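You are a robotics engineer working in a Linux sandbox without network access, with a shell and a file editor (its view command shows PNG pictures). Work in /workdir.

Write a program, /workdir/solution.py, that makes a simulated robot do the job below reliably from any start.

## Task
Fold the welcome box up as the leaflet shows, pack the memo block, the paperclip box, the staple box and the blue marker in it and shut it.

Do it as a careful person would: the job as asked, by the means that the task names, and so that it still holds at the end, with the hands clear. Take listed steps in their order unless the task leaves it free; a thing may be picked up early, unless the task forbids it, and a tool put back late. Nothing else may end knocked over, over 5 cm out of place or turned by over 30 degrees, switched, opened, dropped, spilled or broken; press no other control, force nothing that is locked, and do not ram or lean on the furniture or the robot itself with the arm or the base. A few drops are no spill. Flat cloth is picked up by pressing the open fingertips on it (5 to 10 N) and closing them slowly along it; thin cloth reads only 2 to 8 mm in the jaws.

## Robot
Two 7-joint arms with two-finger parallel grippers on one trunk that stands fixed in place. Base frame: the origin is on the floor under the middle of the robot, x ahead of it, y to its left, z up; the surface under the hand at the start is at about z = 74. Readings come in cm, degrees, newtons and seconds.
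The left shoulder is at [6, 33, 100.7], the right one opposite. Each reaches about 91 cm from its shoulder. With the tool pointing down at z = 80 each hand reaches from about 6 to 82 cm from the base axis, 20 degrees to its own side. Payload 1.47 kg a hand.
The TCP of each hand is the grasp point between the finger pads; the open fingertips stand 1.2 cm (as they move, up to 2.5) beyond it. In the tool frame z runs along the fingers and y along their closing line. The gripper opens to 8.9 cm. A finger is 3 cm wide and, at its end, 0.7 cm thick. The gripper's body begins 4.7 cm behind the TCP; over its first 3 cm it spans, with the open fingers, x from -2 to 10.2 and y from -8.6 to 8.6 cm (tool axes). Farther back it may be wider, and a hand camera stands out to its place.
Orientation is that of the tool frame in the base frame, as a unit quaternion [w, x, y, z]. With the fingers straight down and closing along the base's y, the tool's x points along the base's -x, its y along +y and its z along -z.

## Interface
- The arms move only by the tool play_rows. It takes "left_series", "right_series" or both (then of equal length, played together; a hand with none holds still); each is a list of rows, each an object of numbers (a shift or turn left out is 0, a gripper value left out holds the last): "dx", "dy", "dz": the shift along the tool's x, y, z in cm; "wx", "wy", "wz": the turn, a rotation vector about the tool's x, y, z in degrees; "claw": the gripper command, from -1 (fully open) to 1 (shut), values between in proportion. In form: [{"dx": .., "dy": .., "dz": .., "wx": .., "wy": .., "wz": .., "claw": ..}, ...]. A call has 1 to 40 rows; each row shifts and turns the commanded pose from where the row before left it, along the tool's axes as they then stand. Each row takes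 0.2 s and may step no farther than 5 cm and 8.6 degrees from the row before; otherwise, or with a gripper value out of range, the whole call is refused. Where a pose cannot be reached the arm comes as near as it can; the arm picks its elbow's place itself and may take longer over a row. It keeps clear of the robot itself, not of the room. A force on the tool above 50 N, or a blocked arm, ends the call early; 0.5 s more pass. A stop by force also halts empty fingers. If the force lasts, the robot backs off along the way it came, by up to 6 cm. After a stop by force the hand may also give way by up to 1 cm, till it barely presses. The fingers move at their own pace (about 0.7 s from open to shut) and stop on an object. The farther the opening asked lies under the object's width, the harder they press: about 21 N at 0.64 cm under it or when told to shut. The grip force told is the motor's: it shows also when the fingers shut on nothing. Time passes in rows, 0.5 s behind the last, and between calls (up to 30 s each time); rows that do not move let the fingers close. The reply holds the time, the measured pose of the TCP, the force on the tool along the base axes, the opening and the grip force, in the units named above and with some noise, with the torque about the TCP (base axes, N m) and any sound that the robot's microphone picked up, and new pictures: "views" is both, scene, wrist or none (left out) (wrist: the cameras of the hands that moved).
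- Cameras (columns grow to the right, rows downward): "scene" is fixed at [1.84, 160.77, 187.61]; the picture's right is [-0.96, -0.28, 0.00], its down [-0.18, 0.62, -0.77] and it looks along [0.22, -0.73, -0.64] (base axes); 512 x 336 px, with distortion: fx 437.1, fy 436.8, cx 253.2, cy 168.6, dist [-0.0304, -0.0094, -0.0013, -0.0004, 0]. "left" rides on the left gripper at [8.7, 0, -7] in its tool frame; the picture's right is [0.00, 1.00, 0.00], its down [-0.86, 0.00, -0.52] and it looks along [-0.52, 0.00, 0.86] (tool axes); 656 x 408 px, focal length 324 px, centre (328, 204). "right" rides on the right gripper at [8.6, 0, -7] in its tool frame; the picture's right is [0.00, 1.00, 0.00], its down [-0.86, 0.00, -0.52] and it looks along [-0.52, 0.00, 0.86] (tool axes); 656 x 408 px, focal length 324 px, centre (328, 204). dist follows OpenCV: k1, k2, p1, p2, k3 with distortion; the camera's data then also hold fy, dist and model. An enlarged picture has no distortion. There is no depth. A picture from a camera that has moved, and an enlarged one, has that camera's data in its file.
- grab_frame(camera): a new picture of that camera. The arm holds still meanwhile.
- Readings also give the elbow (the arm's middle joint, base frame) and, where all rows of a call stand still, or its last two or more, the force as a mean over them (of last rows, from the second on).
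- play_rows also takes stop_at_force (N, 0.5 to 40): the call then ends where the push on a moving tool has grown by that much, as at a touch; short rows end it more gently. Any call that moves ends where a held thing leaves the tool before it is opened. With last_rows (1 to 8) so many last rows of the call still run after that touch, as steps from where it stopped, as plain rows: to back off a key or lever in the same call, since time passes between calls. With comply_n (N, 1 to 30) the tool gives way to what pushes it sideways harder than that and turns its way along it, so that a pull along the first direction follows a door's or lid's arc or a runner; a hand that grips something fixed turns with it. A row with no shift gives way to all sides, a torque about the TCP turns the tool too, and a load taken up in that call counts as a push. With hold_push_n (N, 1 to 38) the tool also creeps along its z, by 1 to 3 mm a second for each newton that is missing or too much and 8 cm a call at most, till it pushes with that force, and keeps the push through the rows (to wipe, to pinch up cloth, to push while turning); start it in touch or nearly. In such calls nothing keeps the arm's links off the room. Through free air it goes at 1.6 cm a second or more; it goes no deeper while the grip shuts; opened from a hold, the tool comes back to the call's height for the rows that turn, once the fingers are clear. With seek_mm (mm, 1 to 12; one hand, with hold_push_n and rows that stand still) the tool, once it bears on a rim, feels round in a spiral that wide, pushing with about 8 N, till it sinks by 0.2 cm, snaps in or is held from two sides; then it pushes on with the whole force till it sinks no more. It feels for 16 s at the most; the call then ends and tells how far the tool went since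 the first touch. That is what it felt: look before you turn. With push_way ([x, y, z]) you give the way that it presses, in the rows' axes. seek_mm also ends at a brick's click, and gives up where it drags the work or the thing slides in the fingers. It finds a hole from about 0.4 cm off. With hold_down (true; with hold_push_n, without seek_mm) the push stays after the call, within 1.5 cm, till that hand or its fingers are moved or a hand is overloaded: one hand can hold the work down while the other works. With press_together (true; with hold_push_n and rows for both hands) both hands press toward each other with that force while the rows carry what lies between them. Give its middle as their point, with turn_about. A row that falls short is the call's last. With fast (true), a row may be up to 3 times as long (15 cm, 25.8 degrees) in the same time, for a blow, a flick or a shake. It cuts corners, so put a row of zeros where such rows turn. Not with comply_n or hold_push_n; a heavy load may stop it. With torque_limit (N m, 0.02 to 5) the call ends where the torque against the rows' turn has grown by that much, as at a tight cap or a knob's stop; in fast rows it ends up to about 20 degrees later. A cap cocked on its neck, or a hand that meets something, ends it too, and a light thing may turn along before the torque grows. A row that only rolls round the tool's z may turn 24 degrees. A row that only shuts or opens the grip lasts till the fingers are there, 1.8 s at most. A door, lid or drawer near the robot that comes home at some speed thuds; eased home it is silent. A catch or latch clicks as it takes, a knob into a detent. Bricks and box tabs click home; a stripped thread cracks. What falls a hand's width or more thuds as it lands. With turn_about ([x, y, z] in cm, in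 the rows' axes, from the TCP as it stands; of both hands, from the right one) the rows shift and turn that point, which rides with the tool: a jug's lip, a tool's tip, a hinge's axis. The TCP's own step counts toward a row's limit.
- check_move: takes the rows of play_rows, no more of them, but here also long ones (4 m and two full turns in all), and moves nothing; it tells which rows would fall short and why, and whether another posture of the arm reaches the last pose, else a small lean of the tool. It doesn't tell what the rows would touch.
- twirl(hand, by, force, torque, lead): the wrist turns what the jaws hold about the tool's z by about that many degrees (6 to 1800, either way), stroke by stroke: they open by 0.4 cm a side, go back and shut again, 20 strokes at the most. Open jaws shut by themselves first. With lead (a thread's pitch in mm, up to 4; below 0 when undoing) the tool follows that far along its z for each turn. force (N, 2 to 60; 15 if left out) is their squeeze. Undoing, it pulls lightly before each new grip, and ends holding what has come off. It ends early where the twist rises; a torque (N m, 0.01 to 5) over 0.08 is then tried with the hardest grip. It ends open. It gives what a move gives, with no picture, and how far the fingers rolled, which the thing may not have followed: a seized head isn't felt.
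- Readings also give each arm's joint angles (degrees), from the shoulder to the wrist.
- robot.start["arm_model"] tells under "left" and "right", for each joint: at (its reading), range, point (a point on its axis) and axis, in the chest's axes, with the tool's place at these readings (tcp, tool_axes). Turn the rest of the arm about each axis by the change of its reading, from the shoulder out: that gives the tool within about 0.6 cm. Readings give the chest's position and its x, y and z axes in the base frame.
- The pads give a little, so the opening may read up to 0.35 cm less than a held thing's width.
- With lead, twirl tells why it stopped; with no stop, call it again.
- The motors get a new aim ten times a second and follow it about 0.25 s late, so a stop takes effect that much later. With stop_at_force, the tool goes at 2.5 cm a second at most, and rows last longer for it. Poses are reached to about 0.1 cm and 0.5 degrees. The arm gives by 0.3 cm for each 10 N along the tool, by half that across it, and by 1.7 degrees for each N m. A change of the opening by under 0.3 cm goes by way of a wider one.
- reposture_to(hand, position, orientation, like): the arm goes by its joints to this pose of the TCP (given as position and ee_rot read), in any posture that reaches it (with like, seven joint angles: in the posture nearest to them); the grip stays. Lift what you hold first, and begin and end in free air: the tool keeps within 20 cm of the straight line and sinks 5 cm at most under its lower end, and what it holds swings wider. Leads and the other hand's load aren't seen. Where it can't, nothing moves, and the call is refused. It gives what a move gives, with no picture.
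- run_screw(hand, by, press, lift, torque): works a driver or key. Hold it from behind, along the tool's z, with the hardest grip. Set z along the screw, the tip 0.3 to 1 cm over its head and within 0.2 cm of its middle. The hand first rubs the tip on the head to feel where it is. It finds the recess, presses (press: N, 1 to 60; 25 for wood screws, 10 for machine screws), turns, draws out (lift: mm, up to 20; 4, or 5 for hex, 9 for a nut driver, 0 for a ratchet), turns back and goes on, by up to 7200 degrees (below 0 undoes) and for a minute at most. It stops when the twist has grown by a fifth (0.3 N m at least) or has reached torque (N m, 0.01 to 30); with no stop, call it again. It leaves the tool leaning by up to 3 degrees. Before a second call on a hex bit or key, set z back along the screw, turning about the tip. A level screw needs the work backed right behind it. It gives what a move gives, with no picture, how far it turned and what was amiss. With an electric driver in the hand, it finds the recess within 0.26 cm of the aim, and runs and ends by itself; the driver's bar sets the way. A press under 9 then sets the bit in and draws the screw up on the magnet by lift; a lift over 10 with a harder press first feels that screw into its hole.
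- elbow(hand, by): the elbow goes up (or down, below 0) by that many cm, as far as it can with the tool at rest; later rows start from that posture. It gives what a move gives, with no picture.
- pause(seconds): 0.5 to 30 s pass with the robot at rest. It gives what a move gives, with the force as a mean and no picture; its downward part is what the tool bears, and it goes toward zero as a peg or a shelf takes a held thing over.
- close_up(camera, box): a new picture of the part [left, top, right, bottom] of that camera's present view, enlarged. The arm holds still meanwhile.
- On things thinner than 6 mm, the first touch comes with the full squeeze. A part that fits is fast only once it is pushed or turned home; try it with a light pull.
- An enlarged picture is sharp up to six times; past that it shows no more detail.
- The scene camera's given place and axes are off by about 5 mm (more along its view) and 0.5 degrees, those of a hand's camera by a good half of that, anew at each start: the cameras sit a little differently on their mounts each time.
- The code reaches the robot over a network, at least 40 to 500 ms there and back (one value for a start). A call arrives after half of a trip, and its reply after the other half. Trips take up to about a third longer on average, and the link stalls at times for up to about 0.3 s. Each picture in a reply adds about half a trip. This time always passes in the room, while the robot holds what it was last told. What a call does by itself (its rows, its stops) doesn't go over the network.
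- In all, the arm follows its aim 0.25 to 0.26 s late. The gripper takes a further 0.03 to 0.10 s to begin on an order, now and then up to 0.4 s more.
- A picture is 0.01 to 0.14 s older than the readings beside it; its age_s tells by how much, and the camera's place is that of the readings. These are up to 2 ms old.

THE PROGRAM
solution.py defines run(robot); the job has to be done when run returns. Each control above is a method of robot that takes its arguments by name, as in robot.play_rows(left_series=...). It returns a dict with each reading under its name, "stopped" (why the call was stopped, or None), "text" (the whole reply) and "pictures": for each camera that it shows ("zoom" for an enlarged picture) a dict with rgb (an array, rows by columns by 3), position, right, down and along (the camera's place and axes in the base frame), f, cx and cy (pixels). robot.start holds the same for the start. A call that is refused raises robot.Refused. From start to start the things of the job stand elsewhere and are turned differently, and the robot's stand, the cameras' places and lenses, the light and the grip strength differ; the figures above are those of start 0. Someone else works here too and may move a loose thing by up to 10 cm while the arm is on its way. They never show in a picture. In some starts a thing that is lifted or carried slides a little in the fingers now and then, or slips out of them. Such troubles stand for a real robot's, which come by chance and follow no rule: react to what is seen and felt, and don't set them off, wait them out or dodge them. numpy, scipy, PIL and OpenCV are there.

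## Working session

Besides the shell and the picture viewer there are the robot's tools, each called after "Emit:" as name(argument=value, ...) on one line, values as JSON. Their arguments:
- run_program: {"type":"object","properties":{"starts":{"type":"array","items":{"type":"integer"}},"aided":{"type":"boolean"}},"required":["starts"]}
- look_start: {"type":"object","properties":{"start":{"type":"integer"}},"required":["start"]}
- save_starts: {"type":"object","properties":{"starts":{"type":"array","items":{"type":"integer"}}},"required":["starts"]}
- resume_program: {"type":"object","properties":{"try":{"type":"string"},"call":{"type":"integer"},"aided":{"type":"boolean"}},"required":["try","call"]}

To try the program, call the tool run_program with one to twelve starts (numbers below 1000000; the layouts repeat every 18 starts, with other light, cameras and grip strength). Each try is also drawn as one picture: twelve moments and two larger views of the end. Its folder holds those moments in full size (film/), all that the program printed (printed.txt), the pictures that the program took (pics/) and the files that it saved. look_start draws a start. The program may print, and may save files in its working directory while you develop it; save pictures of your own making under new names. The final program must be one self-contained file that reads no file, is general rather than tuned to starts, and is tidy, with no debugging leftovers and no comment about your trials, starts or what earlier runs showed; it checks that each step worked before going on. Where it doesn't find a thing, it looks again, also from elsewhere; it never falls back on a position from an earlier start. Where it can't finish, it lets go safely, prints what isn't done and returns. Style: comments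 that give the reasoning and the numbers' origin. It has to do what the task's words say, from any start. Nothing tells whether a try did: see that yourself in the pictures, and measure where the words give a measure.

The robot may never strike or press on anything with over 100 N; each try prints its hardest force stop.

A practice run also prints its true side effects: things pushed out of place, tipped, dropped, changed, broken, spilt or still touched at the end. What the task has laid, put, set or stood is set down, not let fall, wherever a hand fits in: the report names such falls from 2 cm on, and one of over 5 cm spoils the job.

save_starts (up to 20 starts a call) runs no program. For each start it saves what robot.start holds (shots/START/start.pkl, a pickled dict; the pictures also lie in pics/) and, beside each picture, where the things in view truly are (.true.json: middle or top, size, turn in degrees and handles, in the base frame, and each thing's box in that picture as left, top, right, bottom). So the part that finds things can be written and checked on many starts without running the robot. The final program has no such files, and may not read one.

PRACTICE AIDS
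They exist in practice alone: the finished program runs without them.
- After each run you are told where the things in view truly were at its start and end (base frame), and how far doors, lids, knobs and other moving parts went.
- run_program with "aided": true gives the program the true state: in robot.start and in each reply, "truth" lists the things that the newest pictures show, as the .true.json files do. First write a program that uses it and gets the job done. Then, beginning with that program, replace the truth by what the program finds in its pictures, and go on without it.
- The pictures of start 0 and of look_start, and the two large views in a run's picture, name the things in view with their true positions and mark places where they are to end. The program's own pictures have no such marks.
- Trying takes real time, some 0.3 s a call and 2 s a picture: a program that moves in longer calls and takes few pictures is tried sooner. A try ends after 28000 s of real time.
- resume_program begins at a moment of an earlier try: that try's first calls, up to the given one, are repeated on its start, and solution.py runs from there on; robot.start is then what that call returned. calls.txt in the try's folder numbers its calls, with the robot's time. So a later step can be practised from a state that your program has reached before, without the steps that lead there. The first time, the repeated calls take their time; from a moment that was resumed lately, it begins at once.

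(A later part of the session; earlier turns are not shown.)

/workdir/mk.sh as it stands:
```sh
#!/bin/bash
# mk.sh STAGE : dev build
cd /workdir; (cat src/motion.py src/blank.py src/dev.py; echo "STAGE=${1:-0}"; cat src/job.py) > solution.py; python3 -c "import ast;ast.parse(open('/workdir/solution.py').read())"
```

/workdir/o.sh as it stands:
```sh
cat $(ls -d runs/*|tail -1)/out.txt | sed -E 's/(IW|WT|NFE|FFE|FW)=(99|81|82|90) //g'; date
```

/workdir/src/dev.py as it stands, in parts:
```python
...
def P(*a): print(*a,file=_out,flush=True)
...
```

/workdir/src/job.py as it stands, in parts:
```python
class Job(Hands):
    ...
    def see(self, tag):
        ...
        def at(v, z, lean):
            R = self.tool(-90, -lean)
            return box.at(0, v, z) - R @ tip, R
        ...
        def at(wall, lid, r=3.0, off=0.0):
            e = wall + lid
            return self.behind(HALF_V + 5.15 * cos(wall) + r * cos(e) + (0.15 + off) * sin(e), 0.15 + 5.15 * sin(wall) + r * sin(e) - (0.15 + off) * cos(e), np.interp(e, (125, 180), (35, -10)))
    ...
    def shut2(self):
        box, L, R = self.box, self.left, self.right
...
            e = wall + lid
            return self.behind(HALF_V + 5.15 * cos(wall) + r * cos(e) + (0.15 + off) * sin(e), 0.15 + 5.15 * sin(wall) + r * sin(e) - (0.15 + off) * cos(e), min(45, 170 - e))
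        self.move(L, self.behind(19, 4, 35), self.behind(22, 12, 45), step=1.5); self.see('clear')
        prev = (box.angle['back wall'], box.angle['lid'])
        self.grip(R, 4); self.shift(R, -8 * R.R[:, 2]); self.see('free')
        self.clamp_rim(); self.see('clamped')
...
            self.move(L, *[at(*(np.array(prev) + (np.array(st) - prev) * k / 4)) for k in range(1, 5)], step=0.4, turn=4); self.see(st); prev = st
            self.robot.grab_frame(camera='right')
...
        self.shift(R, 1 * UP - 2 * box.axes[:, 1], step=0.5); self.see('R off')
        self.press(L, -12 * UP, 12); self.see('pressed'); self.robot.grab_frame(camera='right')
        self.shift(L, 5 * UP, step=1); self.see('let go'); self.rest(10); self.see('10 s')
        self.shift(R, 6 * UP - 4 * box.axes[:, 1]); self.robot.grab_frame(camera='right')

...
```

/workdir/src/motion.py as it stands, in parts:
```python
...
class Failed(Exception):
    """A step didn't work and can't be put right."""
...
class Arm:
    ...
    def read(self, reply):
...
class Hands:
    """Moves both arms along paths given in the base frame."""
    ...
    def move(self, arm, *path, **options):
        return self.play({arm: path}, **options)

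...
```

View /workdir/v/a.png

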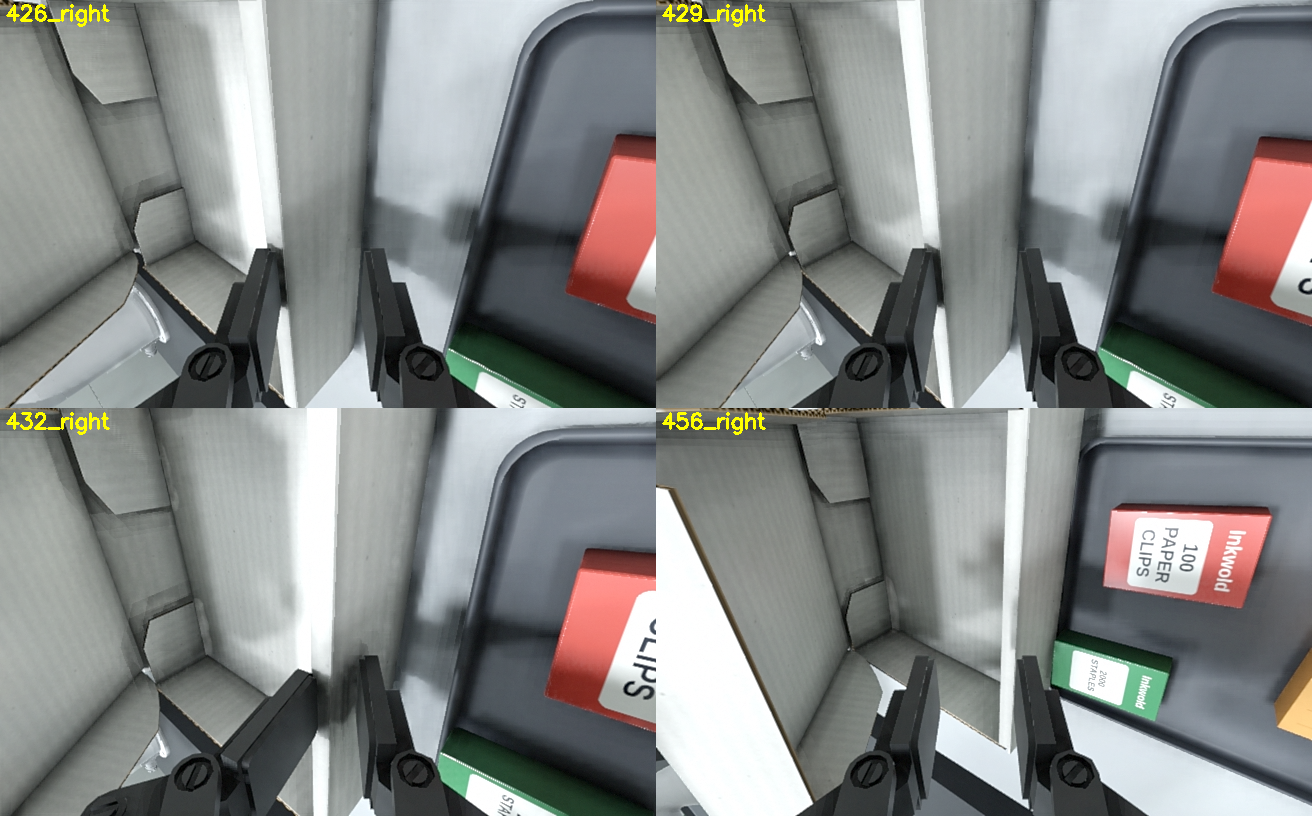

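```bash
cd /workdir && python3 - <<'E'
s=open('src/job.py').read()
s=s.replace("def at(wall, lid, r=9.0, off=0.0):","def at(wall, lid, r=2.5, off=0.0):")
s=s.replace("""        self.move(L, at(*prev, off=1), step=1.5)
        for st in ((55, 35), (57, 55), (60, 70), (67, 77), (75, 78), (81, 80), (84, 82), (87, 86)):
            self.move(L, *[at(*(np.array(prev) + (np.array(st) - prev) * k / 4)) for k in range(1, 5)], step=0.6, turn=4); self.see(st); prev = st
            self.robot.grab_frame(camera='right')
""","""        self.move(L, at(*prev, off=5), step=1.5); self.move(L, at(*prev, off=0.3), step=1); self.see('near')
        for st in ((50, 25), (70, 27), (88, 30), (89, 40), (89, 50), (89, 62), (89, 72), (88, 80), (88, 86)):
            self.move(L, *[at(*(np.array(prev) + (np.array(st) - prev) * k / 4)) for k in range(1, 5)], step=0.4, turn=4); self.see(st); prev = st
            self.robot.grab_frame(camera='right')
            if np.linalg.norm(L.force) > 22: raise Failed('jam')
""")
open('src/job.py','w').write(s)
E
./mk.sh 10
```

```text
(no output)
```

Emit:
resume_program(try="034_start6", call=358, aided=true)

```text
start 6: the program ran to its end; ended at 612 s after 33 calls; force stops 0; side effects: pack tray was pushed out of place; pack roll is still touched; pack lid is still touched; picture: runs/036_start6/film.png
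truly, at the start (base frame, cm): welcome box middle [45.5, 6.1, 74.1], turned 15.0 degrees; memo block middle [51.8, -34.4, 75.3], turned -83.0 degrees; welcome box inside top [45.5, 6.2, 74.3], turned 15.0 degrees; paperclip box middle [54.1, -24.9, 75.4], turned -167.0 degrees; staple box middle [46.7, -26.6, 75.3], turned -174.0 degrees; blue marker middle [53.6, -43.0, 75.3], turned 102.0 degrees; blue marker cap middle [48.9, -43.9, 75.3], turned 102.0 degrees; welcome box front wall middle [48.6, -5.3, 74.1], turned to -0.0 degrees (shut 90.0, open 0.0); welcome box wall top middle [49.3, -8.0, 74.1], turned to -0.0 degrees (shut 90.0, open 0.0); welcome box inner wall middle [50.0, -10.8, 74.1], turned to -0.0 degrees (shut 90.0, open 0.0); welcome box left front ear middle [36.8, -8.4, 74.1], turned to -0.0 degrees (shut 90.0, open 0.0); welcome box left side middle [33.7, 2.9, 74.1], turned to 0.0 degrees (shut 90.0, open 0.0); welcome box right front ear middle [60.4, -2.1, 74.1], turned to -0.0 degrees (shut 90.0, open 0.0); stationery tray middle [51.7, -33.9, 74.7], turned -171.0 degrees; blue plug middle [58.3, -52.8, 74.6], turned 0.0 degrees; welcome box right side middle [57.3, 9.2, 74.1], turned to 0.0 degrees (shut 90.0, open 0.0)
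truly, at the end (base frame, cm): welcome box middle [47.3, 0.8, 74.1], turned 4.0 degrees; welcome box inside top [47.3, 1.0, 74.3], turned 4.0 degrees; paperclip box middle [53.4, -18.8, 75.4], turned -170.0 degrees; staple box middle [44.8, -17.7, 75.3], turned -171.0 degrees; blue marker middle [51.7, -35.6, 75.3], turned -82.0 degrees; welcome box wall top middle [47.9, -7.9, 79.3], turned to 84.7 degrees (shut 90.0, open 0.0); welcome box front wall middle [47.9, -8.3, 76.7], turned to 90.5 degrees (shut 90.0, open 0.0); welcome box inner wall middle [47.9, -7.6, 76.8], turned to 94.5 degrees (shut 90.0, open 0.0); welcome box lid middle [47.0, 4.2, 85.8], turned to 40.1 degrees (shut 90.0, open 0.0); welcome box back wall middle [46.6, 9.9, 76.7], turned to 90.9 degrees (shut 90.0, open 0.0); welcome box right back ear middle [53.5, 9.6, 76.7], turned to 99.7 degrees (shut 90.0, open 0.0); welcome box left back ear middle [39.8, 8.6, 76.7], turned to 100.8 degrees (shut 90.0, open 0.0); welcome box right lid wing middle [56.4, 3.1, 84.7], turned to 87.1 degrees (shut 90.0, open 0.0); welcome box left lid wing middle [37.6, 1.8, 84.7], turned to 79.7 degrees (shut 90.0, open 0.0); welcome box lid flap middle [47.5, -3.0, 90.8], turned to 92.9 degrees (shut 90.0, open 0.0); welcome box right side middle [56.9, 1.5, 76.7], turned to 89.0 degrees (shut 90.0, open 0.0)
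truly, parts that move: welcome box front wall turns from 90 (shut) to 0 (open) degrees: -0 at the start, -0 to 90.5 on the way, 90.5 at the end; welcome box wall top turns from 90 (shut) to 0 (open) degrees: -0 at the start, -0 to 84.7 on the way, 84.7 at the end; welcome box inner wall turns from 90 (shut) to 0 (open) degrees: -0 at the start, -0 to 96 on the way, 94.5 at the end; welcome box left front ear turns from 90 (shut) to 0 (open) degrees: -0 at the start, -0 to -0 on the way, -0 at the end; welcome box left side turns from 90 (shut) to 0 (open) degrees: 0 at the start, 0 to 91.2 on the way, 91.2 at the end; welcome box right front ear turns from 90 (shut) to 0 (open) degrees: -0 at the start, -0 to -0 on the way, -0 at the end; welcome box right side turns from 90 (shut) to 0 (open) degrees: 0 at the start, 0 to 89 on the way, 89 at the end; welcome box back wall turns from 90 (shut) to 0 (open) degrees: 47.9 at the start, 31.7 to 90.9 on the way, 90.9 at the end
```

```bash
cd /workdir && sh o.sh
```

```text
1 start BW=47 L=27 F=0? NW=88 FW=87 NS=91 FS=0? [47.1, 0.8, 74.2] 4.0 0 tcp [ 0.09 15.13  3.54] F [ 0.1  1.3 -1.1]
3 clear BW=32 L=23 F=93 NW=88 FW=87 NS=91 FS=89 [47.1, 0.8, 74.2] 4.0 0 tcp [-0.09 24.61 12.57] F [-0.  -0.3 -1.2]
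6 free BW=33 L=23 F=93 NW=88 FW=87 NS=91 FS=89? [47.1, 0.8, 74.1] 4.0 0 tcp [-0.08 24.6  12.56] F [-0.2 -0.4 -0.1]
  rim [ 0.24 -8.85  5.15] [-5.43 -2.59 16.65]
9 clamped BW=31 L=22 F=93 NW=88 FW=87 NS=91 FS=89 [47.2, 0.8, 74.1] 4.0 0 tcp [-0.19 24.65 12.58] F [ 0.1 -0.   0.1]
12 near BW=36 L=24 F=93 NW=88 FW=87 NS=91? FS=89 [47.2, 0.8, 74.1] 4.0 0 tcp [-0.16 18.13  5.21] F [ 0.6  0.8 -0.8]
14 (50, 25) BW=49 L=26 F=93 NW=88 FW=87 NS=91? FS=89 [47.2, 0.8, 74.1] 4.0 0 tcp [ 0.16 15.99  7.02] F [-0.3  0.8  0. ]
17 (70, 27) BW=67 L=35 F=93 NW=88 FW=87 NS=91? FS=89 [47.2, 0.9, 74.1] 4.0 0 tcp [-0.05 13.34  8.1 ] F [ 0.3  0.9 -1.1]
20 (88, 30) BW=81 L=45 F=93 NW=88 FW=87 NS=91? FS=89 [47.2, 0.9, 74.1] 4.0 0 tcp [ 0.03 11.04  8.08] F [ 0.4  2.1 -0.2]
23 (89, 40) BW=85 L=46 F=93 NW=87 FW=87 NS=91? FS=89 [47.2, 0.9, 74.1] 4.0 0 tcp [ 0.06 10.53  8.26] F [-0.6  2.6  0.9]
26 (89, 50) BW=86 L=45 F=93 NW=86 FW=87 NS=91? FS=89 [47.2, 0.9, 74.1] 4.0 0 tcp [ 0.12 10.24  8.62] F [-1.1  7.5  9. ]
29 (89, 62) BW=88 L=42 F=93 NW=84 FW=87 NS=91? FS=89 [47.2, 0.8, 74.1] 4.0 0 tcp [0.16 9.74 8.99] F [-2.7 13.  15.7]
32 (89, 72) BW=90 L=40 F=93 NW=80 FW=87 NS=91? FS=89 [47.3, 0.8, 74.1] 4.0 0 tcp [0.04 9.21 9.25] F [-3.2 19.1 24.9]
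FAILED jam
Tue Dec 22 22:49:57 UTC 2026
```

```bash
cd /workdir && cp src/job.py src/job_old1.py && (cat src/motion.py src/blank.py src/dev.py; cat <<'E'
import time
def run(robot):
    h=Hands(robot); L,R=h.left,h.right
    def chk(tag,**kw):
        t=time.time()
        try: r=robot.check_move(**kw)
        except robot.Refused as e: P(tag,'REFUSED',e); return
        P(tag,round(time.time()-t,2),{k:v for k,v in r.items() if k not in('pictures',)})
    P(L.pos,L.joints,R.pos,R.joints)
    chk('ok',left_series=[{'dz':5}])
    chk('roll+',left_series=[{'wz':100},{'wz':100},{'wz':100}])
    chk('roll-',left_series=[{'wz':-100},{'wz':-100},{'wz':-100}])
    chk('far',left_series=[{'dx':-20},{'dx':-40},{'dx':40}])
    chk('near',left_series=[{'dz':25},{'dx':10},{'dx':5},{'dx':5},{'dx':5}])
    chk('both',left_series=[{'dz':10},{'dy':-20},{'dy':-10},{'dy':-10}],right_series=[{'dx':20},{'dy':20},{'dy':5},{'dy':5}])
    chk('claw',left_series=[{'dz':5,'claw':1}]+[{'dx':1,'wz':3}]*39)
    r=robot.play_rows(left_series=[{'wz':-8}]*10); P({k:v for k,v in r.items() if k!='pictures'})
    r=robot.play_rows(right_series=[{'dx':-4}]*10); P(r['stopped'],r['text'][:400])
E
) > solution.py
```

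```text
(no output)
```

Emit:
run_program(starts=[0], aided=true)

```text
start 0: the program ran to its end; ended at 6 s after 9 calls; force stops 0; side effects: none; picture: runs/037_start0/film.png
truly, at the start (base frame, cm): welcome box middle [38.1, 29.9, 74.1], turned 23.0 degrees; memo block middle [45.4, -11.5, 75.3], turned -31.0 degrees; welcome box inside top [38.1, 30.0, 74.3], turned 23.0 degrees; paperclip box middle [39.4, -3.8, 75.4], turned -115.0 degrees; staple box middle [36.1, -10.7, 75.3], turned -122.0 degrees; blue marker middle [53.2, -15.4, 75.3], turned 153.0 degrees; green plug middle [61.1, -34.6, 74.6], turned 0.0 degrees; black plug middle [57.2, -36.8, 74.6], turned 0.0 degrees; blue marker cap middle [51.0, -19.6, 75.3], turned 153.0 degrees; welcome box front wall middle [42.7, 19.1, 74.1], turned to -0.0 degrees (shut 90.0, open 0.0); welcome box wall top middle [43.8, 16.4, 74.1], turned to -0.0 degrees (shut 90.0, open 0.0); welcome box left side middle [26.9, 25.1, 74.1], turned to 0.0 degrees (shut 90.0, open 0.0); welcome box left front ear middle [31.5, 14.3, 74.1], turned to -0.0 degrees (shut 90.0, open 0.0); welcome box inner wall middle [45.0, 13.8, 74.1], turned to -0.0 degrees (shut 90.0, open 0.0); welcome box right side middle [49.4, 34.6, 74.1], turned to 0.0 degrees (shut 90.0, open 0.0); welcome box back wall middle [33.6, 40.7, 74.1], turned to -0.0 degrees (shut 90.0, open 0.0)
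truly, at the end (base frame, cm): welcome box middle [38.1, 29.9, 74.1], turned 23.0 degrees; memo block middle [45.4, -11.5, 75.3], turned -31.0 degrees; welcome box inside top [38.1, 30.0, 74.3], turned 23.0 degrees; paperclip box middle [39.4, -3.8, 75.4], turned -115.0 degrees; staple box middle [36.1, -10.7, 75.3], turned -122.0 degrees; blue marker middle [53.2, -15.4, 75.3], turned 153.0 degrees; wiring chart middle [87.7, -61.0, 88.7], turned -90.0 degrees; welcome box front wall middle [42.7, 19.1, 74.1], turned to -0.0 degrees (shut 90.0, open 0.0); blue marker cap middle [51.0, -19.6, 75.3], turned 153.0 degrees; welcome box wall top middle [43.8, 16.4, 74.1], turned to -0.0 degrees (shut 90.0, open 0.0); welcome box left side middle [26.9, 25.1, 74.1], turned to 0.0 degrees (shut 90.0, open 0.0); welcome box left front ear middle [31.5, 14.3, 74.1], turned to -0.0 degrees (shut 90.0, open 0.0); welcome box inner wall middle [45.0, 13.8, 74.1], turned to -0.0 degrees (shut 90.0, open 0.0); welcome box right side middle [49.4, 34.6, 74.1], turned to 0.0 degrees (shut 90.0, open 0.0); welcome box back wall middle [33.6, 40.7, 74.1], turned to -0.0 degrees (shut 90.0, open 0.0); welcome box right front ear middle [54.0, 23.8, 74.1], turned to -0.0 degrees (shut 90.0, open 0.0)
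truly, parts that move: welcome box front wall turns from 90 (shut) to 0 (open) degrees: -0 at the start, -0 to -0 on the way, -0 at the end; welcome box wall top turns from 90 (shut) to 0 (open) degrees: -0 at the start, -0 to -0 on the way, -0 at the end; welcome box left side turns from 90 (shut) to 0 (open) degrees: 0 at the start, 0 to 0 on the way, 0 at the end; welcome box left front ear turns from 90 (shut) to 0 (open) degrees: -0 at the start, -0 to -0 on the way, -0 at the end; welcome box inner wall turns from 90 (shut) to 0 (open) degrees: -0 at the start, -0 to -0 on the way, -0 at the end; welcome box right side turns from 90 (shut) to 0 (open) degrees: 0 at the start, 0 to 0 on the way, 0 at the end; welcome box back wall turns from 90 (shut) to 0 (open) degrees: -0 at the start, -0 to -0 on the way, -0 at the end; welcome box right front ear turns from 90 (shut) to 0 (open) degrees: -0 at the start, -0 to -0 on the way, -0 at the end
```

```bash
cd /workdir && sh o.sh
```

```text
[ 38.34  25.94 107.3 ] [  71.6  -42.4  -40.3  124.9  -25.8   89.9 -140.4] [ 66.53 -32.99  96.61] [ 27.8  31.9 -38.4  80.4  19.9  74.5 168.4]
ok 0.61 {'stopped': None, 'text': 'every row is in reach', 'every row is in reach': '', 'truth': [{'name': 'welcome box', 'centre': [38.1, 29.9, 74.1], 'size': [19.3, 18.3, 0.3], 'yaw': 23.0, 'tilt': 0, 'foot_top_z': [74.0, 74.3]}, {'name': 'memo block', 'centre': [45.4, -11.5, 75.3], 'size': [5.1, 7.6, 1.8], 'yaw': -31.0, 'tilt': 0, 'foot_top_z': [74.4, 76.2]}, {'name': 'welcome box inside', 'top': [38.1, 30.0, 74.3], 'size': [16.6, 14.6], 'yaw': 23.0}, {'name': 'paperclip box', 'centre': [39.4, -3.8, 75.4], 'size': [4.0, 6.0, 2.0], 'yaw': -115.0, 'tilt': 0, 'foot_top_z': [74.4, 76.4]}, {'name': 'staple box', 'centre': [36.1, -10.7, 75.3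], 'size': [3.6, 6.6, 1.8], 'yaw': -122.0, 'tilt': 0, 'foot_top_z': [74.4, 76.2]}, {'name': 'blue marker', 'centre': [53.2, -15.4, 75.3], 'size': [1.8, 1.8, 12.6], 'yaw': 153.0, 'tilt': 90, 'foot_top_z': [74.2, 76.4]}, {'name': 'green plug', 'centre': [61.1, -34.6, 74.6], 'size': [1.4, 1.2, 5.2], 'yaw': 0.0, 'tilt': 90, 'foot_top_z': [74.0, 75.2]}, {'name': 'black plug', 'centre': [57.2, -36.8, 74.6], 'size': [1.4, 1.2, 4.8], 'yaw': 0.0, 'tilt': 90, 'foot_top_z': [74.0, 75.2]}, {'name': 'blue marker cap', 'centre': [51.0, -19.6, 75.3], 'size': [1.8, 1.8, 4.6], 'yaw': 153.0, 'tilt': 90, 'foot_top_z': [74.2, 76.4]}, {'name': 'welcome box front wall', 'centre': [42.7, 19.1, 74.1], 'moves': 'turns', 'axis': [-0.92, -0.39, 0.0], 'pivot': [41.7, 21.4, 74.1], 'now': -0.0, 'shut_open': [90.0, 0.0]}, {'name': 'welcome box wall top', 'centre': [43.8, 16.4, 74.1], 'moves': 'turns', 'axis': [-0.92, -0.39, 0.0], 'pivot': [43.7, 16.7, 74.1], 'now': -0.0, 'shut_open': [90.0, 0.0]}, {'name': 'welcome box left side', 'centre': [26.9, 25.1, 74.1], 'moves': 'turns', 'axis': [-0.39, 0.92, 0.0], 'pivot': [29.3, 26.1, 74.1], 'now': 0.0, 'shut_open': [90.0, 0.0]}, {'name': 'welcome box left front ear', 'centre': [31.5, 14.3, 74.1], 'handles': [[33.3, 12.6, 74.1]], 'moves': 'turns', 'axis': [-0.92, -0.39, 0.0], 'pivot': [30.3, 16.9, 74.1], 'now': -0.0, 'shut_open': [90.0, 0.0]}, {'name': 'welcome box inner wall', 'centre': [45.0, 13.8, 74.1], 'handles': [[45.6, 12.2, 74.1]], 'moves': 'turns', 'axis': [-0.92, -0.39, 0.0], 'pivot': [44.0, 16.1, 74.1], 'now': -0.0, 'shut_open': [90.0, 0.0]}, {'name': 'welcome box right side', 'centre': [49.4, 34.6, 74.1], 'moves': 'turns', 'axis': [0.39, -0.92, 0.0], 'pivot': [47.0, 33.6, 74.1], 'now': 0.0, 'shut_open': [90.0, 0.0]}, {'name': 'welcome box back wall',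 'centre': [33.6, 40.7, 74.1], 'moves': 'turns', 'axis': [0.92, 0.39, 0.0], 'pivot': [34.6, 38.3, 74.1], 'now': -0.0, 'shut_open': [90.0, 0.0]}]}
roll+ 1.74 {'stopped': None, 'text': "left hand would fall short: row 1, 2, 3 (row 1: the arm would meet the robot's body; short by 0.0 cm and 9.0 degrees; another posture of the arm reaches the last pose)", 'left hand would fall short': "row 1, 2, 3 (row 1: the arm would meet the robot's body; short by 0.0 cm and 9.0 degrees; another posture of the arm reaches the last pose)", 'truth': [{'name': 'welcome box', 'centre': [38.1, 29.9, 74.1], 'size': [19.3, 18.3, 0.3], 'yaw': 23.0, 'tilt': 0, 'foot_top_z': [74.0, 74.3]}, {'name': 'memo block', 'centre': [45.4, -11.5, 75.3], 'size': [5.1, 7.6, 1.8], 'yaw': -31.0, 'tilt': 0, 'foot_top_z': [74.4, 76.2]}, {'name': 'welcome box inside', 'top': [38.1, 30.0, 74.3], 'size': [16.6, 14.6], 'yaw': 23.0}, {'name': 'paperclip box', 'centre': [39.4, -3.8, 75.4], 'size': [4.0, 6.0, 2.0], 'yaw': -115.0, 'tilt': 0, 'foot_top_z': [74.4, 76.4]}, {'name': 'staple box', 'centre': [36.1, -10.7, 75.3], 'size': [3.6, 6.6, 1.8], 'yaw': -122.0, 'tilt': 0, 'foot_top_z': [74.4, 76.2]}, {'name': 'blue marker', 'centre': [53.2, -15.4, 75.3], 'size': [1.8, 1.8, 12.6], 'yaw': 153.0, 'tilt': 90, 'foot_top_z': [74.2, 76.4]}, {'name': 'green plug', 'centre': [61.1, -34.6, 74.6], 'size': [1.4, 1.2, 5.2], 'yaw': 0.0, 'tilt': 90, 'foot_top_z': [74.0, 75.2]}, {'name': 'black plug', 'centre': [57.2, -36.8, 74.6], 'size': [1.4, 1.2, 4.8], 'yaw': 0.0, 'tilt': 90, 'foot_top_z': [74.0, 75.2]}, {'name': 'blue marker cap', 'centre': [51.0, -19.6, 75.3], 'size': [1.8, 1.8, 4.6], 'yaw': 153.0, 'tilt': 90, 'foot_top_z': [74.2, 76.4]}, {'name': 'welcome box front wall', 'centre': [42.7, 19.1, 74.1], 'moves': 'turns', 'axis': [-0.92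, -0.39, 0.0], 'pivot': [41.7, 21.4, 74.1], 'now': -0.0, 'shut_open': [90.0, 0.0]}, {'name': 'welcome box wall top', 'centre': [43.8, 16.4, 74.1], 'moves': 'turns', 'axis': [-0.92, -0.39, 0.0], 'pivot': [43.7, 16.7, 74.1], 'now': -0.0, 'shut_open': [90.0, 0.0]}, {'name': 'welcome box left side', 'centre': [26.9, 25.1, 74.1], 'moves': 'turns', 'axis': [-0.39, 0.92, 0.0], 'pivot': [29.3, 26.1, 74.1], 'now': 0.0, 'shut_open': [90.0, 0.0]}, {'name': 'welcome box left front ear', 'centre': [31.5, 14.3, 74.1], 'handles': [[33.3, 12.6, 74.1]], 'moves': 'turns', 'axis': [-0.92, -0.39, 0.0], 'pivot': [30.3, 16.9, 74.1], 'now': -0.0, 'shut_open': [90.0, 0.0]}, {'name': 'welcome box inner wall', 'centre': [45.0, 13.8, 74.1], 'handles': [[45.6, 12.2, 74.1]], 'moves': 'turns', 'axis': [-0.92, -0.39, 0.0], 'pivot': [44.0, 16.1, 74.1], 'now': -0.0, 'shut_open': [90.0, 0.0]}, {'name': 'welcome box right side', 'centre': [49.4, 34.6, 74.1], 'moves': 'turns', 'axis': [0.39, -0.92, 0.0], 'pivot': [47.0, 33.6, 74.1], 'now': 0.0, 'shut_open': [90.0, 0.0]}, {'name': 'welcome box back wall', 'centre': [33.6, 40.7, 74.1], 'moves': 'turns', 'axis': [0.92, 0.39, 0.0], 'pivot': [34.6, 38.3, 74.1], 'now': -0.0, 'shut_open': [90.0, 0.0]}]}
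roll- 0.6 {'stopped': None, 'text': 'every row is in reach', 'every row is in reach': '', 'truth': [{'name': 'welcome box', 'centre': [38.1, 29.9, 74.1], 'size': [19.3, 18.3, 0.3], 'yaw': 23.0, 'tilt': 0, 'foot_top_z': [74.0, 74.3]}, {'name': 'memo block', 'centre': [45.4, -11.5, 75.3], 'size': [5.1, 7.6, 1.8], 'yaw': -31.0, 'tilt': 0, 'foot_top_z': [74.4, 76.2]}, {'name': 'welcome box inside', 'top': [38.1, 30.0, 74.3], 'size': [16.6, 14.6], 'yaw': 23.0}, {'name': 'paperclip box', 'centre': [39.4, -3.8, 75.4], 'size': [4.0, 6.0, 2.0], 'yaw': -115.0, 'tilt': 0, 'foot_top_z': [74.4, 76.4]}, {'name': 'staple box', 'centre': [36.1, -10.7, 75.3], 'size': [3.6, 6.6, 1.8], 'yaw': -122.0, 'tilt': 0, 'foot_top_z': [74.4, 76.2]}, {'name': 'blue marker', 'centre': [53.2, -15.4, 75.3], 'size': [1.8, 1.8, 12.6], 'yaw': 153.0, 'tilt': 90, 'foot_top_z': [74.2, 76.4]}, {'name': 'green plug', 'centre': [61.1, -34.6, 74.6], 'size': [1.4, 1.2, 5.2], 'yaw': 0.0, 'tilt': 90, 'foot_top_z': [74.0, 75.2]}, {'name': 'black plug', 'centre': [57.2, -36.8, 74.6], 'size': [1.4, 1.2, 4.8], 'yaw': 0.0, 'tilt': 90, 'foot_top_z': [74.0, 75.2]}, {'name': 'blue marker cap', 'centre': [51.0, -19.6, 75.3], 'size': [1.8, 1.8, 4.6], 'yaw': 153.0, 'tilt': 90, 'foot_top_z': [74.2, 76.4]}, {'name': 'welcome box front wall', 'centre': [42.7, 19.1, 74.1], 'moves': 'turns', 'axis': [-0.92, -0.39, 0.0], 'pivot': [41.7, 21.4, 74.1], 'now': -0.0, 'shut_open': [90.0, 0.0]}, {'name': 'welcome box wall top', 'centre': [43.8, 16.4, 74.1], 'moves': 'turns', 'axis': [-0.92, -0.39, 0.0], 'pivot': [43.7, 16.7, 74.1], 'now': -0.0, 'shut_open': [90.0, 0.0]}, {'name': 'welcome box left side', 'centre': [26.9, 25.1, 74.1], 'moves': 'turns', 'axis': [-0.39, 0.92, 0.0], 'pivot': [29.3, 26.1, 74.1], 'now': 0.0, 'shut_open': [90.0,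 0.0]}, {'name': 'welcome box left front ear', 'centre': [31.5, 14.3, 74.1], 'handles': [[33.3, 12.6, 74.1]], 'moves': 'turns', 'axis': [-0.92, -0.39, 0.0], 'pivot': [30.3, 16.9, 74.1], 'now': -0.0, 'shut_open': [90.0, 0.0]}, {'name': 'welcome box inner wall', 'centre': [45.0, 13.8, 74.1], 'handles': [[45.6, 12.2, 74.1]], 'moves': 'turns', 'axis': [-0.92, -0.39, 0.0], 'pivot': [44.0, 16.1, 74.1], 'now': -0.0, 'shut_open': [90.0, 0.0]}, {'name': 'welcome box right side', 'centre': [49.4, 34.6, 74.1], 'moves': 'turns', 'axis': [0.39, -0.92, 0.0], 'pivot': [47.0, 33.6, 74.1], 'now': 0.0, 'shut_open': [90.0, 0.0]}, {'name': 'welcome box back wall', 'centre': [33.6, 40.7, 74.1], 'moves': 'turns', 'axis': [0.92, 0.39, 0.0], 'pivot': [34.6, 38.3, 74.1], 'now': -0.0, 'shut_open': [90.0, 0.0]}]}
far 1.4 {'stopped': None, 'text': 'left hand would fall short: row 2, 3 (row 2: joint 1 at its end (1 is at the shoulder); short by 28.1 cm and 0.0 degrees; another posture of the arm reaches the last pose)', 'left hand would fall short': 'row 2, 3 (row 2: joint 1 at its end (1 is at the shoulder); short by 28.1 cm and 0.0 degrees; another posture of the arm reaches the last pose)', 'truth': [{'name': 'welcome box', 'centre': [38.1, 29.9, 74.1], 'size': [19.3, 18.3, 0.3], 'yaw': 23.0, 'tilt': 0, 'foot_top_z': [74.0, 74.3]}, {'name': 'memo block', 'centre': [45.4, -11.5, 75.3], 'size': [5.1, 7.6, 1.8], 'yaw': -31.0, 'tilt': 0, 'foot_top_z': [74.4, 76.2]}, {'name': 'welcome box inside', 'top': [38.1, 30.0, 74.3], 'size': [16.6, 14.6], 'yaw': 23.0}, {'name': 'paperclip box', 'centre': [39.4, -3.8, 75.4], 'size': [4.0, 6.0, 2.0], 'yaw': -115.0, 'tilt': 0, 'foot_top_z': [74.4, 76.4]}, {'name': 'staple box', 'centre': [36.1, -10.7, 75.3], 'size': [3.6, 6.6, 1.8], 'yaw': -122.0, 'tilt': 0, 'foot_top_z':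 [74.4, 76.2]}, {'name': 'blue marker', 'centre': [53.2, -15.4, 75.3], 'size': [1.8, 1.8, 12.6], 'yaw': 153.0, 'tilt': 90, 'foot_top_z': [74.2, 76.4]}, {'name': 'green plug', 'centre': [61.1, -34.6, 74.6], 'size': [1.4, 1.2, 5.2], 'yaw': 0.0, 'tilt': 90, 'foot_top_z': [74.0, 75.2]}, {'name': 'black plug', 'centre': [57.2, -36.8, 74.6], 'size': [1.4, 1.2, 4.8], 'yaw': 0.0, 'tilt': 90, 'foot_top_z': [74.0, 75.2]}, {'name': 'blue marker cap', 'centre': [51.0, -19.6, 75.3], 'size': [1.8, 1.8, 4.6], 'yaw': 153.0, 'tilt': 90, 'foot_top_z': [74.2, 76.4]}, {'name': 'welcome box front wall', 'centre': [42.7, 19.1, 74.1], 'moves': 'turns', 'axis': [-0.92, -0.39, 0.0], 'pivot': [41.7, 21.4, 74.1], 'now': -0.0, 'shut_open': [90.0, 0.0]}, {'name': 'welcome box wall top', 'centre': [43.8, 16.4, 74.1], 'moves': 'turns', 'axis': [-0.92, -0.39, 0.0], 'pivot': [43.7, 16.7, 74.1], 'now': -0.0, 'shut_open': [90.0, 0.0]}, {'name': 'welcome box left side', 'centre': [26.9, 25.1, 74.1], 'moves': 'turns', 'axis': [-0.39, 0.92, 0.0], 'pivot': [29.3, 26.1, 74.1], 'now': 0.0, 'shut_open': [90.0, 0.0]}, {'name': 'welcome box left front ear', 'centre': [31.5, 14.3, 74.1], 'handles': [[33.3, 12.6, 74.1]], 'moves': 'turns', 'axis': [-0.92, -0.39, 0.0], 'pivot': [30.3, 16.9, 74.1], 'now': -0.0, 'shut_open': [90.0, 0.0]}, {'name': 'welcome box inner wall', 'centre': [45.0, 13.8, 74.1], 'handles': [[45.6, 12.2, 74.1]], 'moves': 'turns', 'axis': [-0.92, -0.39, 0.0], 'pivot': [44.0, 16.1, 74.1], 'now': -0.0, 'shut_open': [90.0, 0.0]}, {'name': 'welcome box right side', 'centre': [49.4, 34.6, 74.1], 'moves': 'turns', 'axis': [0.39, -0.92, 0.0], 'pivot': [47.0, 33.6, 74.1], 'now': 0.0, 'shut_open': [90.0, 0.0]}, {'name': 'welcome box back wall', 'centre': [33.6, 40.7, 74.1], 'moves': 'turns', 'axis': [0.92,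 0.39, 0.0], 'pivot': [34.6, 38.3, 74.1], 'now': -0.0, 'shut_open': [90.0, 0.0]}]}
near 1.26 {'stopped': None, 'text': "left hand would fall short: row 4, 5 (row 4: the arm would meet the robot's body; short by 1.5 cm and 0.0 degrees; no clear posture reaches the last pose from here)", 'left hand would fall short': "row 4, 5 (row 4: the arm would meet the robot's body; short by 1.5 cm and 0.0 degrees; no clear posture reaches the last pose from here)", 'truth': [{'name': 'welcome box', 'centre': [38.1, 29.9, 74.1], 'size': [19.3, 18.3, 0.3], 'yaw': 23.0, 'tilt': 0, 'foot_top_z': [74.0, 74.3]}, {'name': 'memo block', 'centre': [45.4, -11.5, 75.3], 'size': [5.1, 7.6, 1.8], 'yaw': -31.0, 'tilt': 0, 'foot_top_z': [74.4, 76.2]}, {'name': 'welcome box inside', 'top': [38.1, 30.0, 74.3], 'size': [16.6, 14.6], 'yaw': 23.0}, {'name': 'paperclip box', 'centre': [39.4, -3.8, 75.4], 'size': [4.0, 6.0, 2.0], 'yaw': -115.0, 'tilt': 0, 'foot_top_z': [74.4, 76.4]}, {'name': 'staple box', 'centre': [36.1, -10.7, 75.3], 'size': [3.6, 6.6, 1.8], 'yaw': -122.0, 'tilt': 0, 'foot_top_z': [74.4, 76.2]}, {'name': 'blue marker', 'centre': [53.2, -15.4, 75.3], 'size': [1.8, 1.8, 12.6], 'yaw': 153.0, 'tilt': 90, 'foot_top_z': [74.2, 76.4]}, {'name': 'green plug', 'centre': [61.1, -34.6, 74.6], 'size': [1.4, 1.2, 5.2], 'yaw': 0.0, 'tilt': 90, 'foot_top_z': [74.0, 75.2]}, {'name': 'black plug', 'centre': [57.2, -36.8, 74.6], 'size': [1.4, 1.2, 4.8], 'yaw': 0.0, 'tilt': 90, 'foot_top_z': [74.0, 75.2]}, {'name': 'blue marker cap', 'centre': [51.0, -19.6, 75.3], 'size': [1.8, 1.8, 4.6], 'yaw': 153.0, 'tilt': 90, 'foot_top_z': [74.2, 76.4]}, {'name': 'welcome box front wall', 'centre': [42.7, 19.1, 74.1], 'moves': 'turns', 'axis': [-0.92, -0.39, 0.0], 'pivot': [41.7, 21.4, 74.1], 'now': -0.0, 'shut_open':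 [90.0, 0.0]}, {'name': 'welcome box wall top', 'centre': [43.8, 16.4, 74.1], 'moves': 'turns', 'axis': [-0.92, -0.39, 0.0], 'pivot': [43.7, 16.7, 74.1], 'now': -0.0, 'shut_open': [90.0, 0.0]}, {'name': 'welcome box left side', 'centre': [26.9, 25.1, 74.1], 'moves': 'turns', 'axis': [-0.39, 0.92, 0.0], 'pivot': [29.3, 26.1, 74.1], 'now': 0.0, 'shut_open': [90.0, 0.0]}, {'name': 'welcome box left front ear', 'centre': [31.5, 14.3, 74.1], 'handles': [[33.3, 12.6, 74.1]], 'moves': 'turns', 'axis': [-0.92, -0.39, 0.0], 'pivot': [30.3, 16.9, 74.1], 'now': -0.0, 'shut_open': [90.0, 0.0]}, {'name': 'welcome box inner wall', 'centre': [45.0, 13.8, 74.1], 'handles': [[45.6, 12.2, 74.1]], 'moves': 'turns', 'axis': [-0.92, -0.39, 0.0], 'pivot': [44.0, 16.1, 74.1], 'now': -0.0, 'shut_open': [90.0, 0.0]}, {'name': 'welcome box right side', 'centre': [49.4, 34.6, 74.1], 'moves': 'turns', 'axis': [0.39, -0.92, 0.0], 'pivot': [47.0, 33.6, 74.1], 'now': 0.0, 'shut_open': [90.0, 0.0]}, {'name': 'welcome box back wall', 'centre': [33.6, 40.7, 74.1], 'moves': 'turns', 'axis': [0.92, 0.39, 0.0], 'pivot': [34.6, 38.3, 74.1], 'now': -0.0, 'shut_open': [90.0, 0.0]}]}
both 2.29 {'stopped': None, 'text': 'left hand would fall short: row 3, 4 (row 3: the arm would meet the other arm; short by 5.1 cm and 0.0 degrees; another posture of the arm reaches the last pose)\nright hand would fall short: row 3, 4 (row 3: the arm would meet the other arm; short by 1.6 cm and 0.0 degrees; another posture of the arm reaches the last pose)', 'left hand would fall short': 'row 3, 4 (row 3: the arm would meet the other arm; short by 5.1 cm and 0.0 degrees; another posture of the arm reaches the last pose)', 'right hand would fall short': 'row 3, 4 (row 3: the arm would meet the other arm; short by 1.6 cm and 0.0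 degrees; another posture of the arm reaches the last pose)', 'truth': [{'name': 'welcome box', 'centre': [38.1, 29.9, 74.1], 'size': [19.3, 18.3, 0.3], 'yaw': 23.0, 'tilt': 0, 'foot_top_z': [74.0, 74.3]}, {'name': 'memo block', 'centre': [45.4, -11.5, 75.3], 'size': [5.1, 7.6, 1.8], 'yaw': -31.0, 'tilt': 0, 'foot_top_z': [74.4, 76.2]}, {'name': 'welcome box inside', 'top': [38.1, 30.0, 74.3], 'size': [16.6, 14.6], 'yaw': 23.0}, {'name': 'paperclip box', 'centre': [39.4, -3.8, 75.4], 'size': [4.0, 6.0, 2.0], 'yaw': -115.0, 'tilt': 0, 'foot_top_z': [74.4, 76.4]}, {'name': 'staple box', 'centre': [36.1, -10.7, 75.3], 'size': [3.6, 6.6, 1.8], 'yaw': -122.0, 'tilt': 0, 'foot_top_z': [74.4, 76.2]}, {'name': 'blue marker', 'centre': [53.2, -15.4, 75.3], 'size': [1.8, 1.8, 12.6], 'yaw': 153.0, 'tilt': 90, 'foot_top_z': [74.2, 76.4]}, {'name': 'green plug', 'centre': [61.1, -34.6, 74.6], 'size': [1.4, 1.2, 5.2], 'yaw': 0.0, 'tilt': 90, 'foot_top_z': [74.0, 75.2]}, {'name': 'black plug', 'centre': [57.2, -36.8, 74.6], 'size': [1.4, 1.2, 4.8], 'yaw': 0.0, 'tilt': 90, 'foot_top_z': [74.0, 75.2]}, {'name': 'blue marker cap', 'centre': [51.0, -19.6, 75.3], 'size': [1.8, 1.8, 4.6], 'yaw': 153.0, 'tilt': 90, 'foot_top_z': [74.2, 76.4]}, {'name': 'welcome box front wall', 'centre': [42.7, 19.1, 74.1], 'moves': 'turns', 'axis': [-0.92, -0.39, 0.0], 'pivot': [41.7, 21.4, 74.1], 'now': -0.0, 'shut_open': [90.0, 0.0]}, {'name': 'welcome box wall top', 'centre': [43.8, 16.4, 74.1], 'moves': 'turns', 'axis': [-0.92, -0.39, 0.0], 'pivot': [43.7, 16.7, 74.1], 'now': -0.0, 'shut_open': [90.0, 0.0]}, {'name': 'welcome box left side', 'centre': [26.9, 25.1, 74.1], 'moves': 'turns', 'axis': [-0.39, 0.92, 0.0], 'pivot': [29.3, 26.1, 74.1], 'now': 0.0, 'shut_open': [90.0, 0.0]}, {'name': 'welcome box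 left front ear', 'centre': [31.5, 14.3, 74.1], 'handles': [[33.3, 12.6, 74.1]], 'moves': 'turns', 'axis': [-0.92, -0.39, 0.0], 'pivot': [30.3, 16.9, 74.1], 'now': -0.0, 'shut_open': [90.0, 0.0]}, {'name': 'welcome box inner wall', 'centre': [45.0, 13.8, 74.1], 'handles': [[45.6, 12.2, 74.1]], 'moves': 'turns', 'axis': [-0.92, -0.39, 0.0], 'pivot': [44.0, 16.1, 74.1], 'now': -0.0, 'shut_open': [90.0, 0.0]}, {'name': 'welcome box right side', 'centre': [49.4, 34.6, 74.1], 'moves': 'turns', 'axis': [0.39, -0.92, 0.0], 'pivot': [47.0, 33.6, 74.1], 'now': 0.0, 'shut_open': [90.0, 0.0]}, {'name': 'welcome box back wall', 'centre': [33.6, 40.7, 74.1], 'moves': 'turns', 'axis': [0.92, 0.39, 0.0], 'pivot': [34.6, 38.3, 74.1], 'now': -0.0, 'shut_open': [90.0, 0.0]}]}
claw 1.72 {'stopped': None, 'text': "left hand would fall short: row 31, 32, 33, 34, 35, 36, 37, 38, 39, 40 (row 31: the arm would meet the robot's body; short by 0.4 cm and 1.0 degrees; another posture of the arm reaches the last pose)", 'left hand would fall short': "row 31, 32, 33, 34, 35, 36, 37, 38, 39, 40 (row 31: the arm would meet the robot's body; short by 0.4 cm and 1.0 degrees; another posture of the arm reaches the last pose)", 'truth': [{'name': 'welcome box', 'centre': [38.1, 29.9, 74.1], 'size': [19.3, 18.3, 0.3], 'yaw': 23.0, 'tilt': 0, 'foot_top_z': [74.0, 74.3]}, {'name': 'memo block', 'centre': [45.4, -11.5, 75.3], 'size': [5.1, 7.6, 1.8], 'yaw': -31.0, 'tilt': 0, 'foot_top_z': [74.4, 76.2]}, {'name': 'welcome box inside', 'top': [38.1, 30.0, 74.3], 'size': [16.6, 14.6], 'yaw': 23.0}, {'name': 'paperclip box', 'centre': [39.4, -3.8, 75.4], 'size': [4.0, 6.0, 2.0], 'yaw': -115.0, 'tilt': 0, 'foot_top_z': [74.4, 76.4]}, {'name': 'staple box', 'centre': [36.1, -10.7, 75.3], 'size': [3.6, 6.6, 1.8], 'yaw':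 -122.0, 'tilt': 0, 'foot_top_z': [74.4, 76.2]}, {'name': 'blue marker', 'centre': [53.2, -15.4, 75.3], 'size': [1.8, 1.8, 12.6], 'yaw': 153.0, 'tilt': 90, 'foot_top_z': [74.2, 76.4]}, {'name': 'green plug', 'centre': [61.1, -34.6, 74.6], 'size': [1.4, 1.2, 5.2], 'yaw': 0.0, 'tilt': 90, 'foot_top_z': [74.0, 75.2]}, {'name': 'black plug', 'centre': [57.2, -36.8, 74.6], 'size': [1.4, 1.2, 4.8], 'yaw': 0.0, 'tilt': 90, 'foot_top_z': [74.0, 75.2]}, {'name': 'blue marker cap', 'centre': [51.0, -19.6, 75.3], 'size': [1.8, 1.8, 4.6], 'yaw': 153.0, 'tilt': 90, 'foot_top_z': [74.2, 76.4]}, {'name': 'welcome box front wall', 'centre': [42.7, 19.1, 74.1], 'moves': 'turns', 'axis': [-0.92, -0.39, 0.0], 'pivot': [41.7, 21.4, 74.1], 'now': -0.0, 'shut_open': [90.0, 0.0]}, {'name': 'welcome box wall top', 'centre': [43.8, 16.4, 74.1], 'moves': 'turns', 'axis': [-0.92, -0.39, 0.0], 'pivot': [43.7, 16.7, 74.1], 'now': -0.0, 'shut_open': [90.0, 0.0]}, {'name': 'welcome box left side', 'centre': [26.9, 25.1, 74.1], 'moves': 'turns', 'axis': [-0.39, 0.92, 0.0], 'pivot': [29.3, 26.1, 74.1], 'now': 0.0, 'shut_open': [90.0, 0.0]}, {'name': 'welcome box left front ear', 'centre': [31.5, 14.3, 74.1], 'handles': [[33.3, 12.6, 74.1]], 'moves': 'turns', 'axis': [-0.92, -0.39, 0.0], 'pivot': [30.3, 16.9, 74.1], 'now': -0.0, 'shut_open': [90.0, 0.0]}, {'name': 'welcome box inner wall', 'centre': [45.0, 13.8, 74.1], 'handles': [[45.6, 12.2, 74.1]], 'moves': 'turns', 'axis': [-0.92, -0.39, 0.0], 'pivot': [44.0, 16.1, 74.1], 'now': -0.0, 'shut_open': [90.0, 0.0]}, {'name': 'welcome box right side', 'centre': [49.4, 34.6, 74.1], 'moves': 'turns', 'axis': [0.39, -0.92, 0.0], 'pivot': [47.0, 33.6, 74.1], 'now': 0.0, 'shut_open': [90.0, 0.0]}, {'name': 'welcome box back wall', 'centre': [33.6, 40.7, 74.1],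 'moves': 'turns', 'axis': [0.92, 0.39, 0.0], 'pivot': [34.6, 38.3, 74.1], 'now': -0.0, 'shut_open': [90.0, 0.0]}]}
{'stopped': None, 'text': "t: 4.6\nleft_position: [38.36, 25.95, 107.3]\nleft_ee_rot: [-0.001, -0.645, 0.764, 0.003]\nleft_force: [0.2, -0.5, 0.1]\nleft_ft_torque: [0.03, 0.04, 0.0]\nleft_width: 8.88\nleft_grip_force: 0.1\nleft_joint angles: [50.7, -33.5, -28.1, 125.7, -15.1, 85.0, -71.5]\nleft_elbow: [0.27, 44.06, 128.09]\nright_position: [66.51, -32.99, 96.62]\nright_ee_rot: [0.0, 0.0, 1.0, 0.0]\nright_force: [-0.1, -0.2, 0.6]\nright_ft_torque: [0.02, 0.01, 0.0]\nright_width: 8.9\nright_grip_force: 0.0\nright_joint angles: [27.8, 31.9, -38.4, 80.4, 19.9, 74.5, 168.4]\nright_elbow: [24.42, -26.9, 123.3]\nleft joints allow a turn about the tool's z of: [170.0, -340.0]\nchest position: [-0.02, 0.0, 100.7]\nchest axes: [[1.0, 0.0, 0.0001], [0.0, 1.0, 0.0], [-0.0001, 0.0, 1.0]]", 't': 4.6, 'left_position': [38.36, 25.95, 107.3], 'left_ee_rot': [-0.001, -0.645, 0.764, 0.003], 'left_force': [0.2, -0.5, 0.1], 'left_ft_torque': [0.03, 0.04, 0.0], 'left_width': 8.88, 'left_grip_force': 0.1, 'left_joint angles': [50.7, -33.5, -28.1, 125.7, -15.1, 85.0, -71.5], 'left_elbow': [0.27, 44.06, 128.09], 'right_position': [66.51, -32.99, 96.62], 'right_ee_rot': [0.0, 0.0, 1.0, 0.0], 'right_force': [-0.1, -0.2, 0.6], 'right_ft_torque': [0.02, 0.01, 0.0], 'right_width': 8.9, 'right_grip_force': 0.0, 'right_joint angles': [27.8, 31.9, -38.4, 80.4, 19.9, 74.5, 168.4], 'right_elbow': [24.42, -26.9, 123.3], "left joints allow a turn about the tool's z of": [170.0, -340.0], 'chest position': [-0.02, 0.0, 100.7], 'chest axes': [[1.0, 0.0, 0.0001], [0.0, 1.0, 0.0], [-0.0001, 0.0, 1.0]], 'truth': [{'name': 'welcome box', 'centre': [38.1, 29.9, 74.1], 'size': [19.3, 18.3, 0.3], 'yaw':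 23.0, 'tilt': 0, 'foot_top_z': [74.0, 74.3]}, {'name': 'memo block', 'centre': [45.4, -11.5, 75.3], 'size': [5.1, 7.6, 1.8], 'yaw': -31.0, 'tilt': 0, 'foot_top_z': [74.4, 76.2]}, {'name': 'welcome box inside', 'top': [38.1, 30.0, 74.3], 'size': [16.6, 14.6], 'yaw': 23.0}, {'name': 'paperclip box', 'centre': [39.4, -3.8, 75.4], 'size': [4.0, 6.0, 2.0], 'yaw': -115.0, 'tilt': 0, 'foot_top_z': [74.4, 76.4]}, {'name': 'staple box', 'centre': [36.1, -10.7, 75.3], 'size': [3.6, 6.6, 1.8], 'yaw': -122.0, 'tilt': 0, 'foot_top_z': [74.4, 76.2]}, {'name': 'blue marker', 'centre': [53.2, -15.4, 75.3], 'size': [1.8, 1.8, 12.6], 'yaw': 153.0, 'tilt': 90, 'foot_top_z': [74.2, 76.4]}, {'name': 'green plug', 'centre': [61.1, -34.6, 74.6], 'size': [1.4, 1.2, 5.2], 'yaw': 0.0, 'tilt': 90, 'foot_top_z': [74.0, 75.2]}, {'name': 'black plug', 'centre': [57.2, -36.8, 74.6], 'size': [1.4, 1.2, 4.8], 'yaw': 0.0, 'tilt': 90, 'foot_top_z': [74.0, 75.2]}, {'name': 'blue marker cap', 'centre': [51.0, -19.6, 75.3], 'size': [1.8, 1.8, 4.6], 'yaw': 153.0, 'tilt': 90, 'foot_top_z': [74.2, 76.4]}, {'name': 'welcome box front wall', 'centre': [42.7, 19.1, 74.1], 'moves': 'turns', 'axis': [-0.92, -0.39, 0.0], 'pivot': [41.7, 21.4, 74.1], 'now': -0.0, 'shut_open': [90.0, 0.0]}, {'name': 'welcome box wall top', 'centre': [43.8, 16.4, 74.1], 'moves': 'turns', 'axis': [-0.92, -0.39, 0.0], 'pivot': [43.7, 16.7, 74.1], 'now': -0.0, 'shut_open': [90.0, 0.0]}, {'name': 'welcome box left side', 'centre': [26.9, 25.1, 74.1], 'moves': 'turns', 'axis': [-0.39, 0.92, 0.0], 'pivot': [29.3, 26.1, 74.1], 'now': 0.0, 'shut_open': [90.0, 0.0]}, {'name': 'welcome box left front ear', 'centre': [31.5, 14.3, 74.1], 'handles': [[33.3, 12.6, 74.1]], 'moves': 'turns', 'axis': [-0.92, -0.39, 0.0], 'pivot': [30.3, 16.9, 74.1], 'now':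 -0.0, 'shut_open': [90.0, 0.0]}, {'name': 'welcome box inner wall', 'centre': [45.0, 13.8, 74.1], 'handles': [[45.6, 12.2, 74.1]], 'moves': 'turns', 'axis': [-0.92, -0.39, 0.0], 'pivot': [44.0, 16.1, 74.1], 'now': -0.0, 'shut_open': [90.0, 0.0]}, {'name': 'welcome box right side', 'centre': [49.4, 34.6, 74.1], 'moves': 'turns', 'axis': [0.39, -0.92, 0.0], 'pivot': [47.0, 33.6, 74.1], 'now': 0.0, 'shut_open': [90.0, 0.0]}, {'name': 'welcome box back wall', 'centre': [33.6, 40.7, 74.1], 'moves': 'turns', 'axis': [0.92, 0.39, 0.0], 'pivot': [34.6, 38.3, 74.1], 'now': -0.0, 'shut_open': [90.0, 0.0]}]}
None t: 6.3
left_position: [38.41, 25.91, 107.26]
left_ee_rot: [-0.001, -0.644, 0.765, 0.003]
left_force: [-0.7, -0.8, -0.7]
left_ft_torque: [0.02, 0.02, 0.02]
left_width: 8.88
left_grip_force: 0.0
left_joint angles: [50.8, -33.4, -28.2, 125.7, -15.1, 84.9, -71.7]
left_elbow: [0.57, 44.06, 127.79]
right_position: [75.06, -33.01, 96.6]
right_ee_rot: [0.0, -0.003, 1.0, -0.002]
right_force: [0.3, 0.4, 0.2
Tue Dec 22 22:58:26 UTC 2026
```

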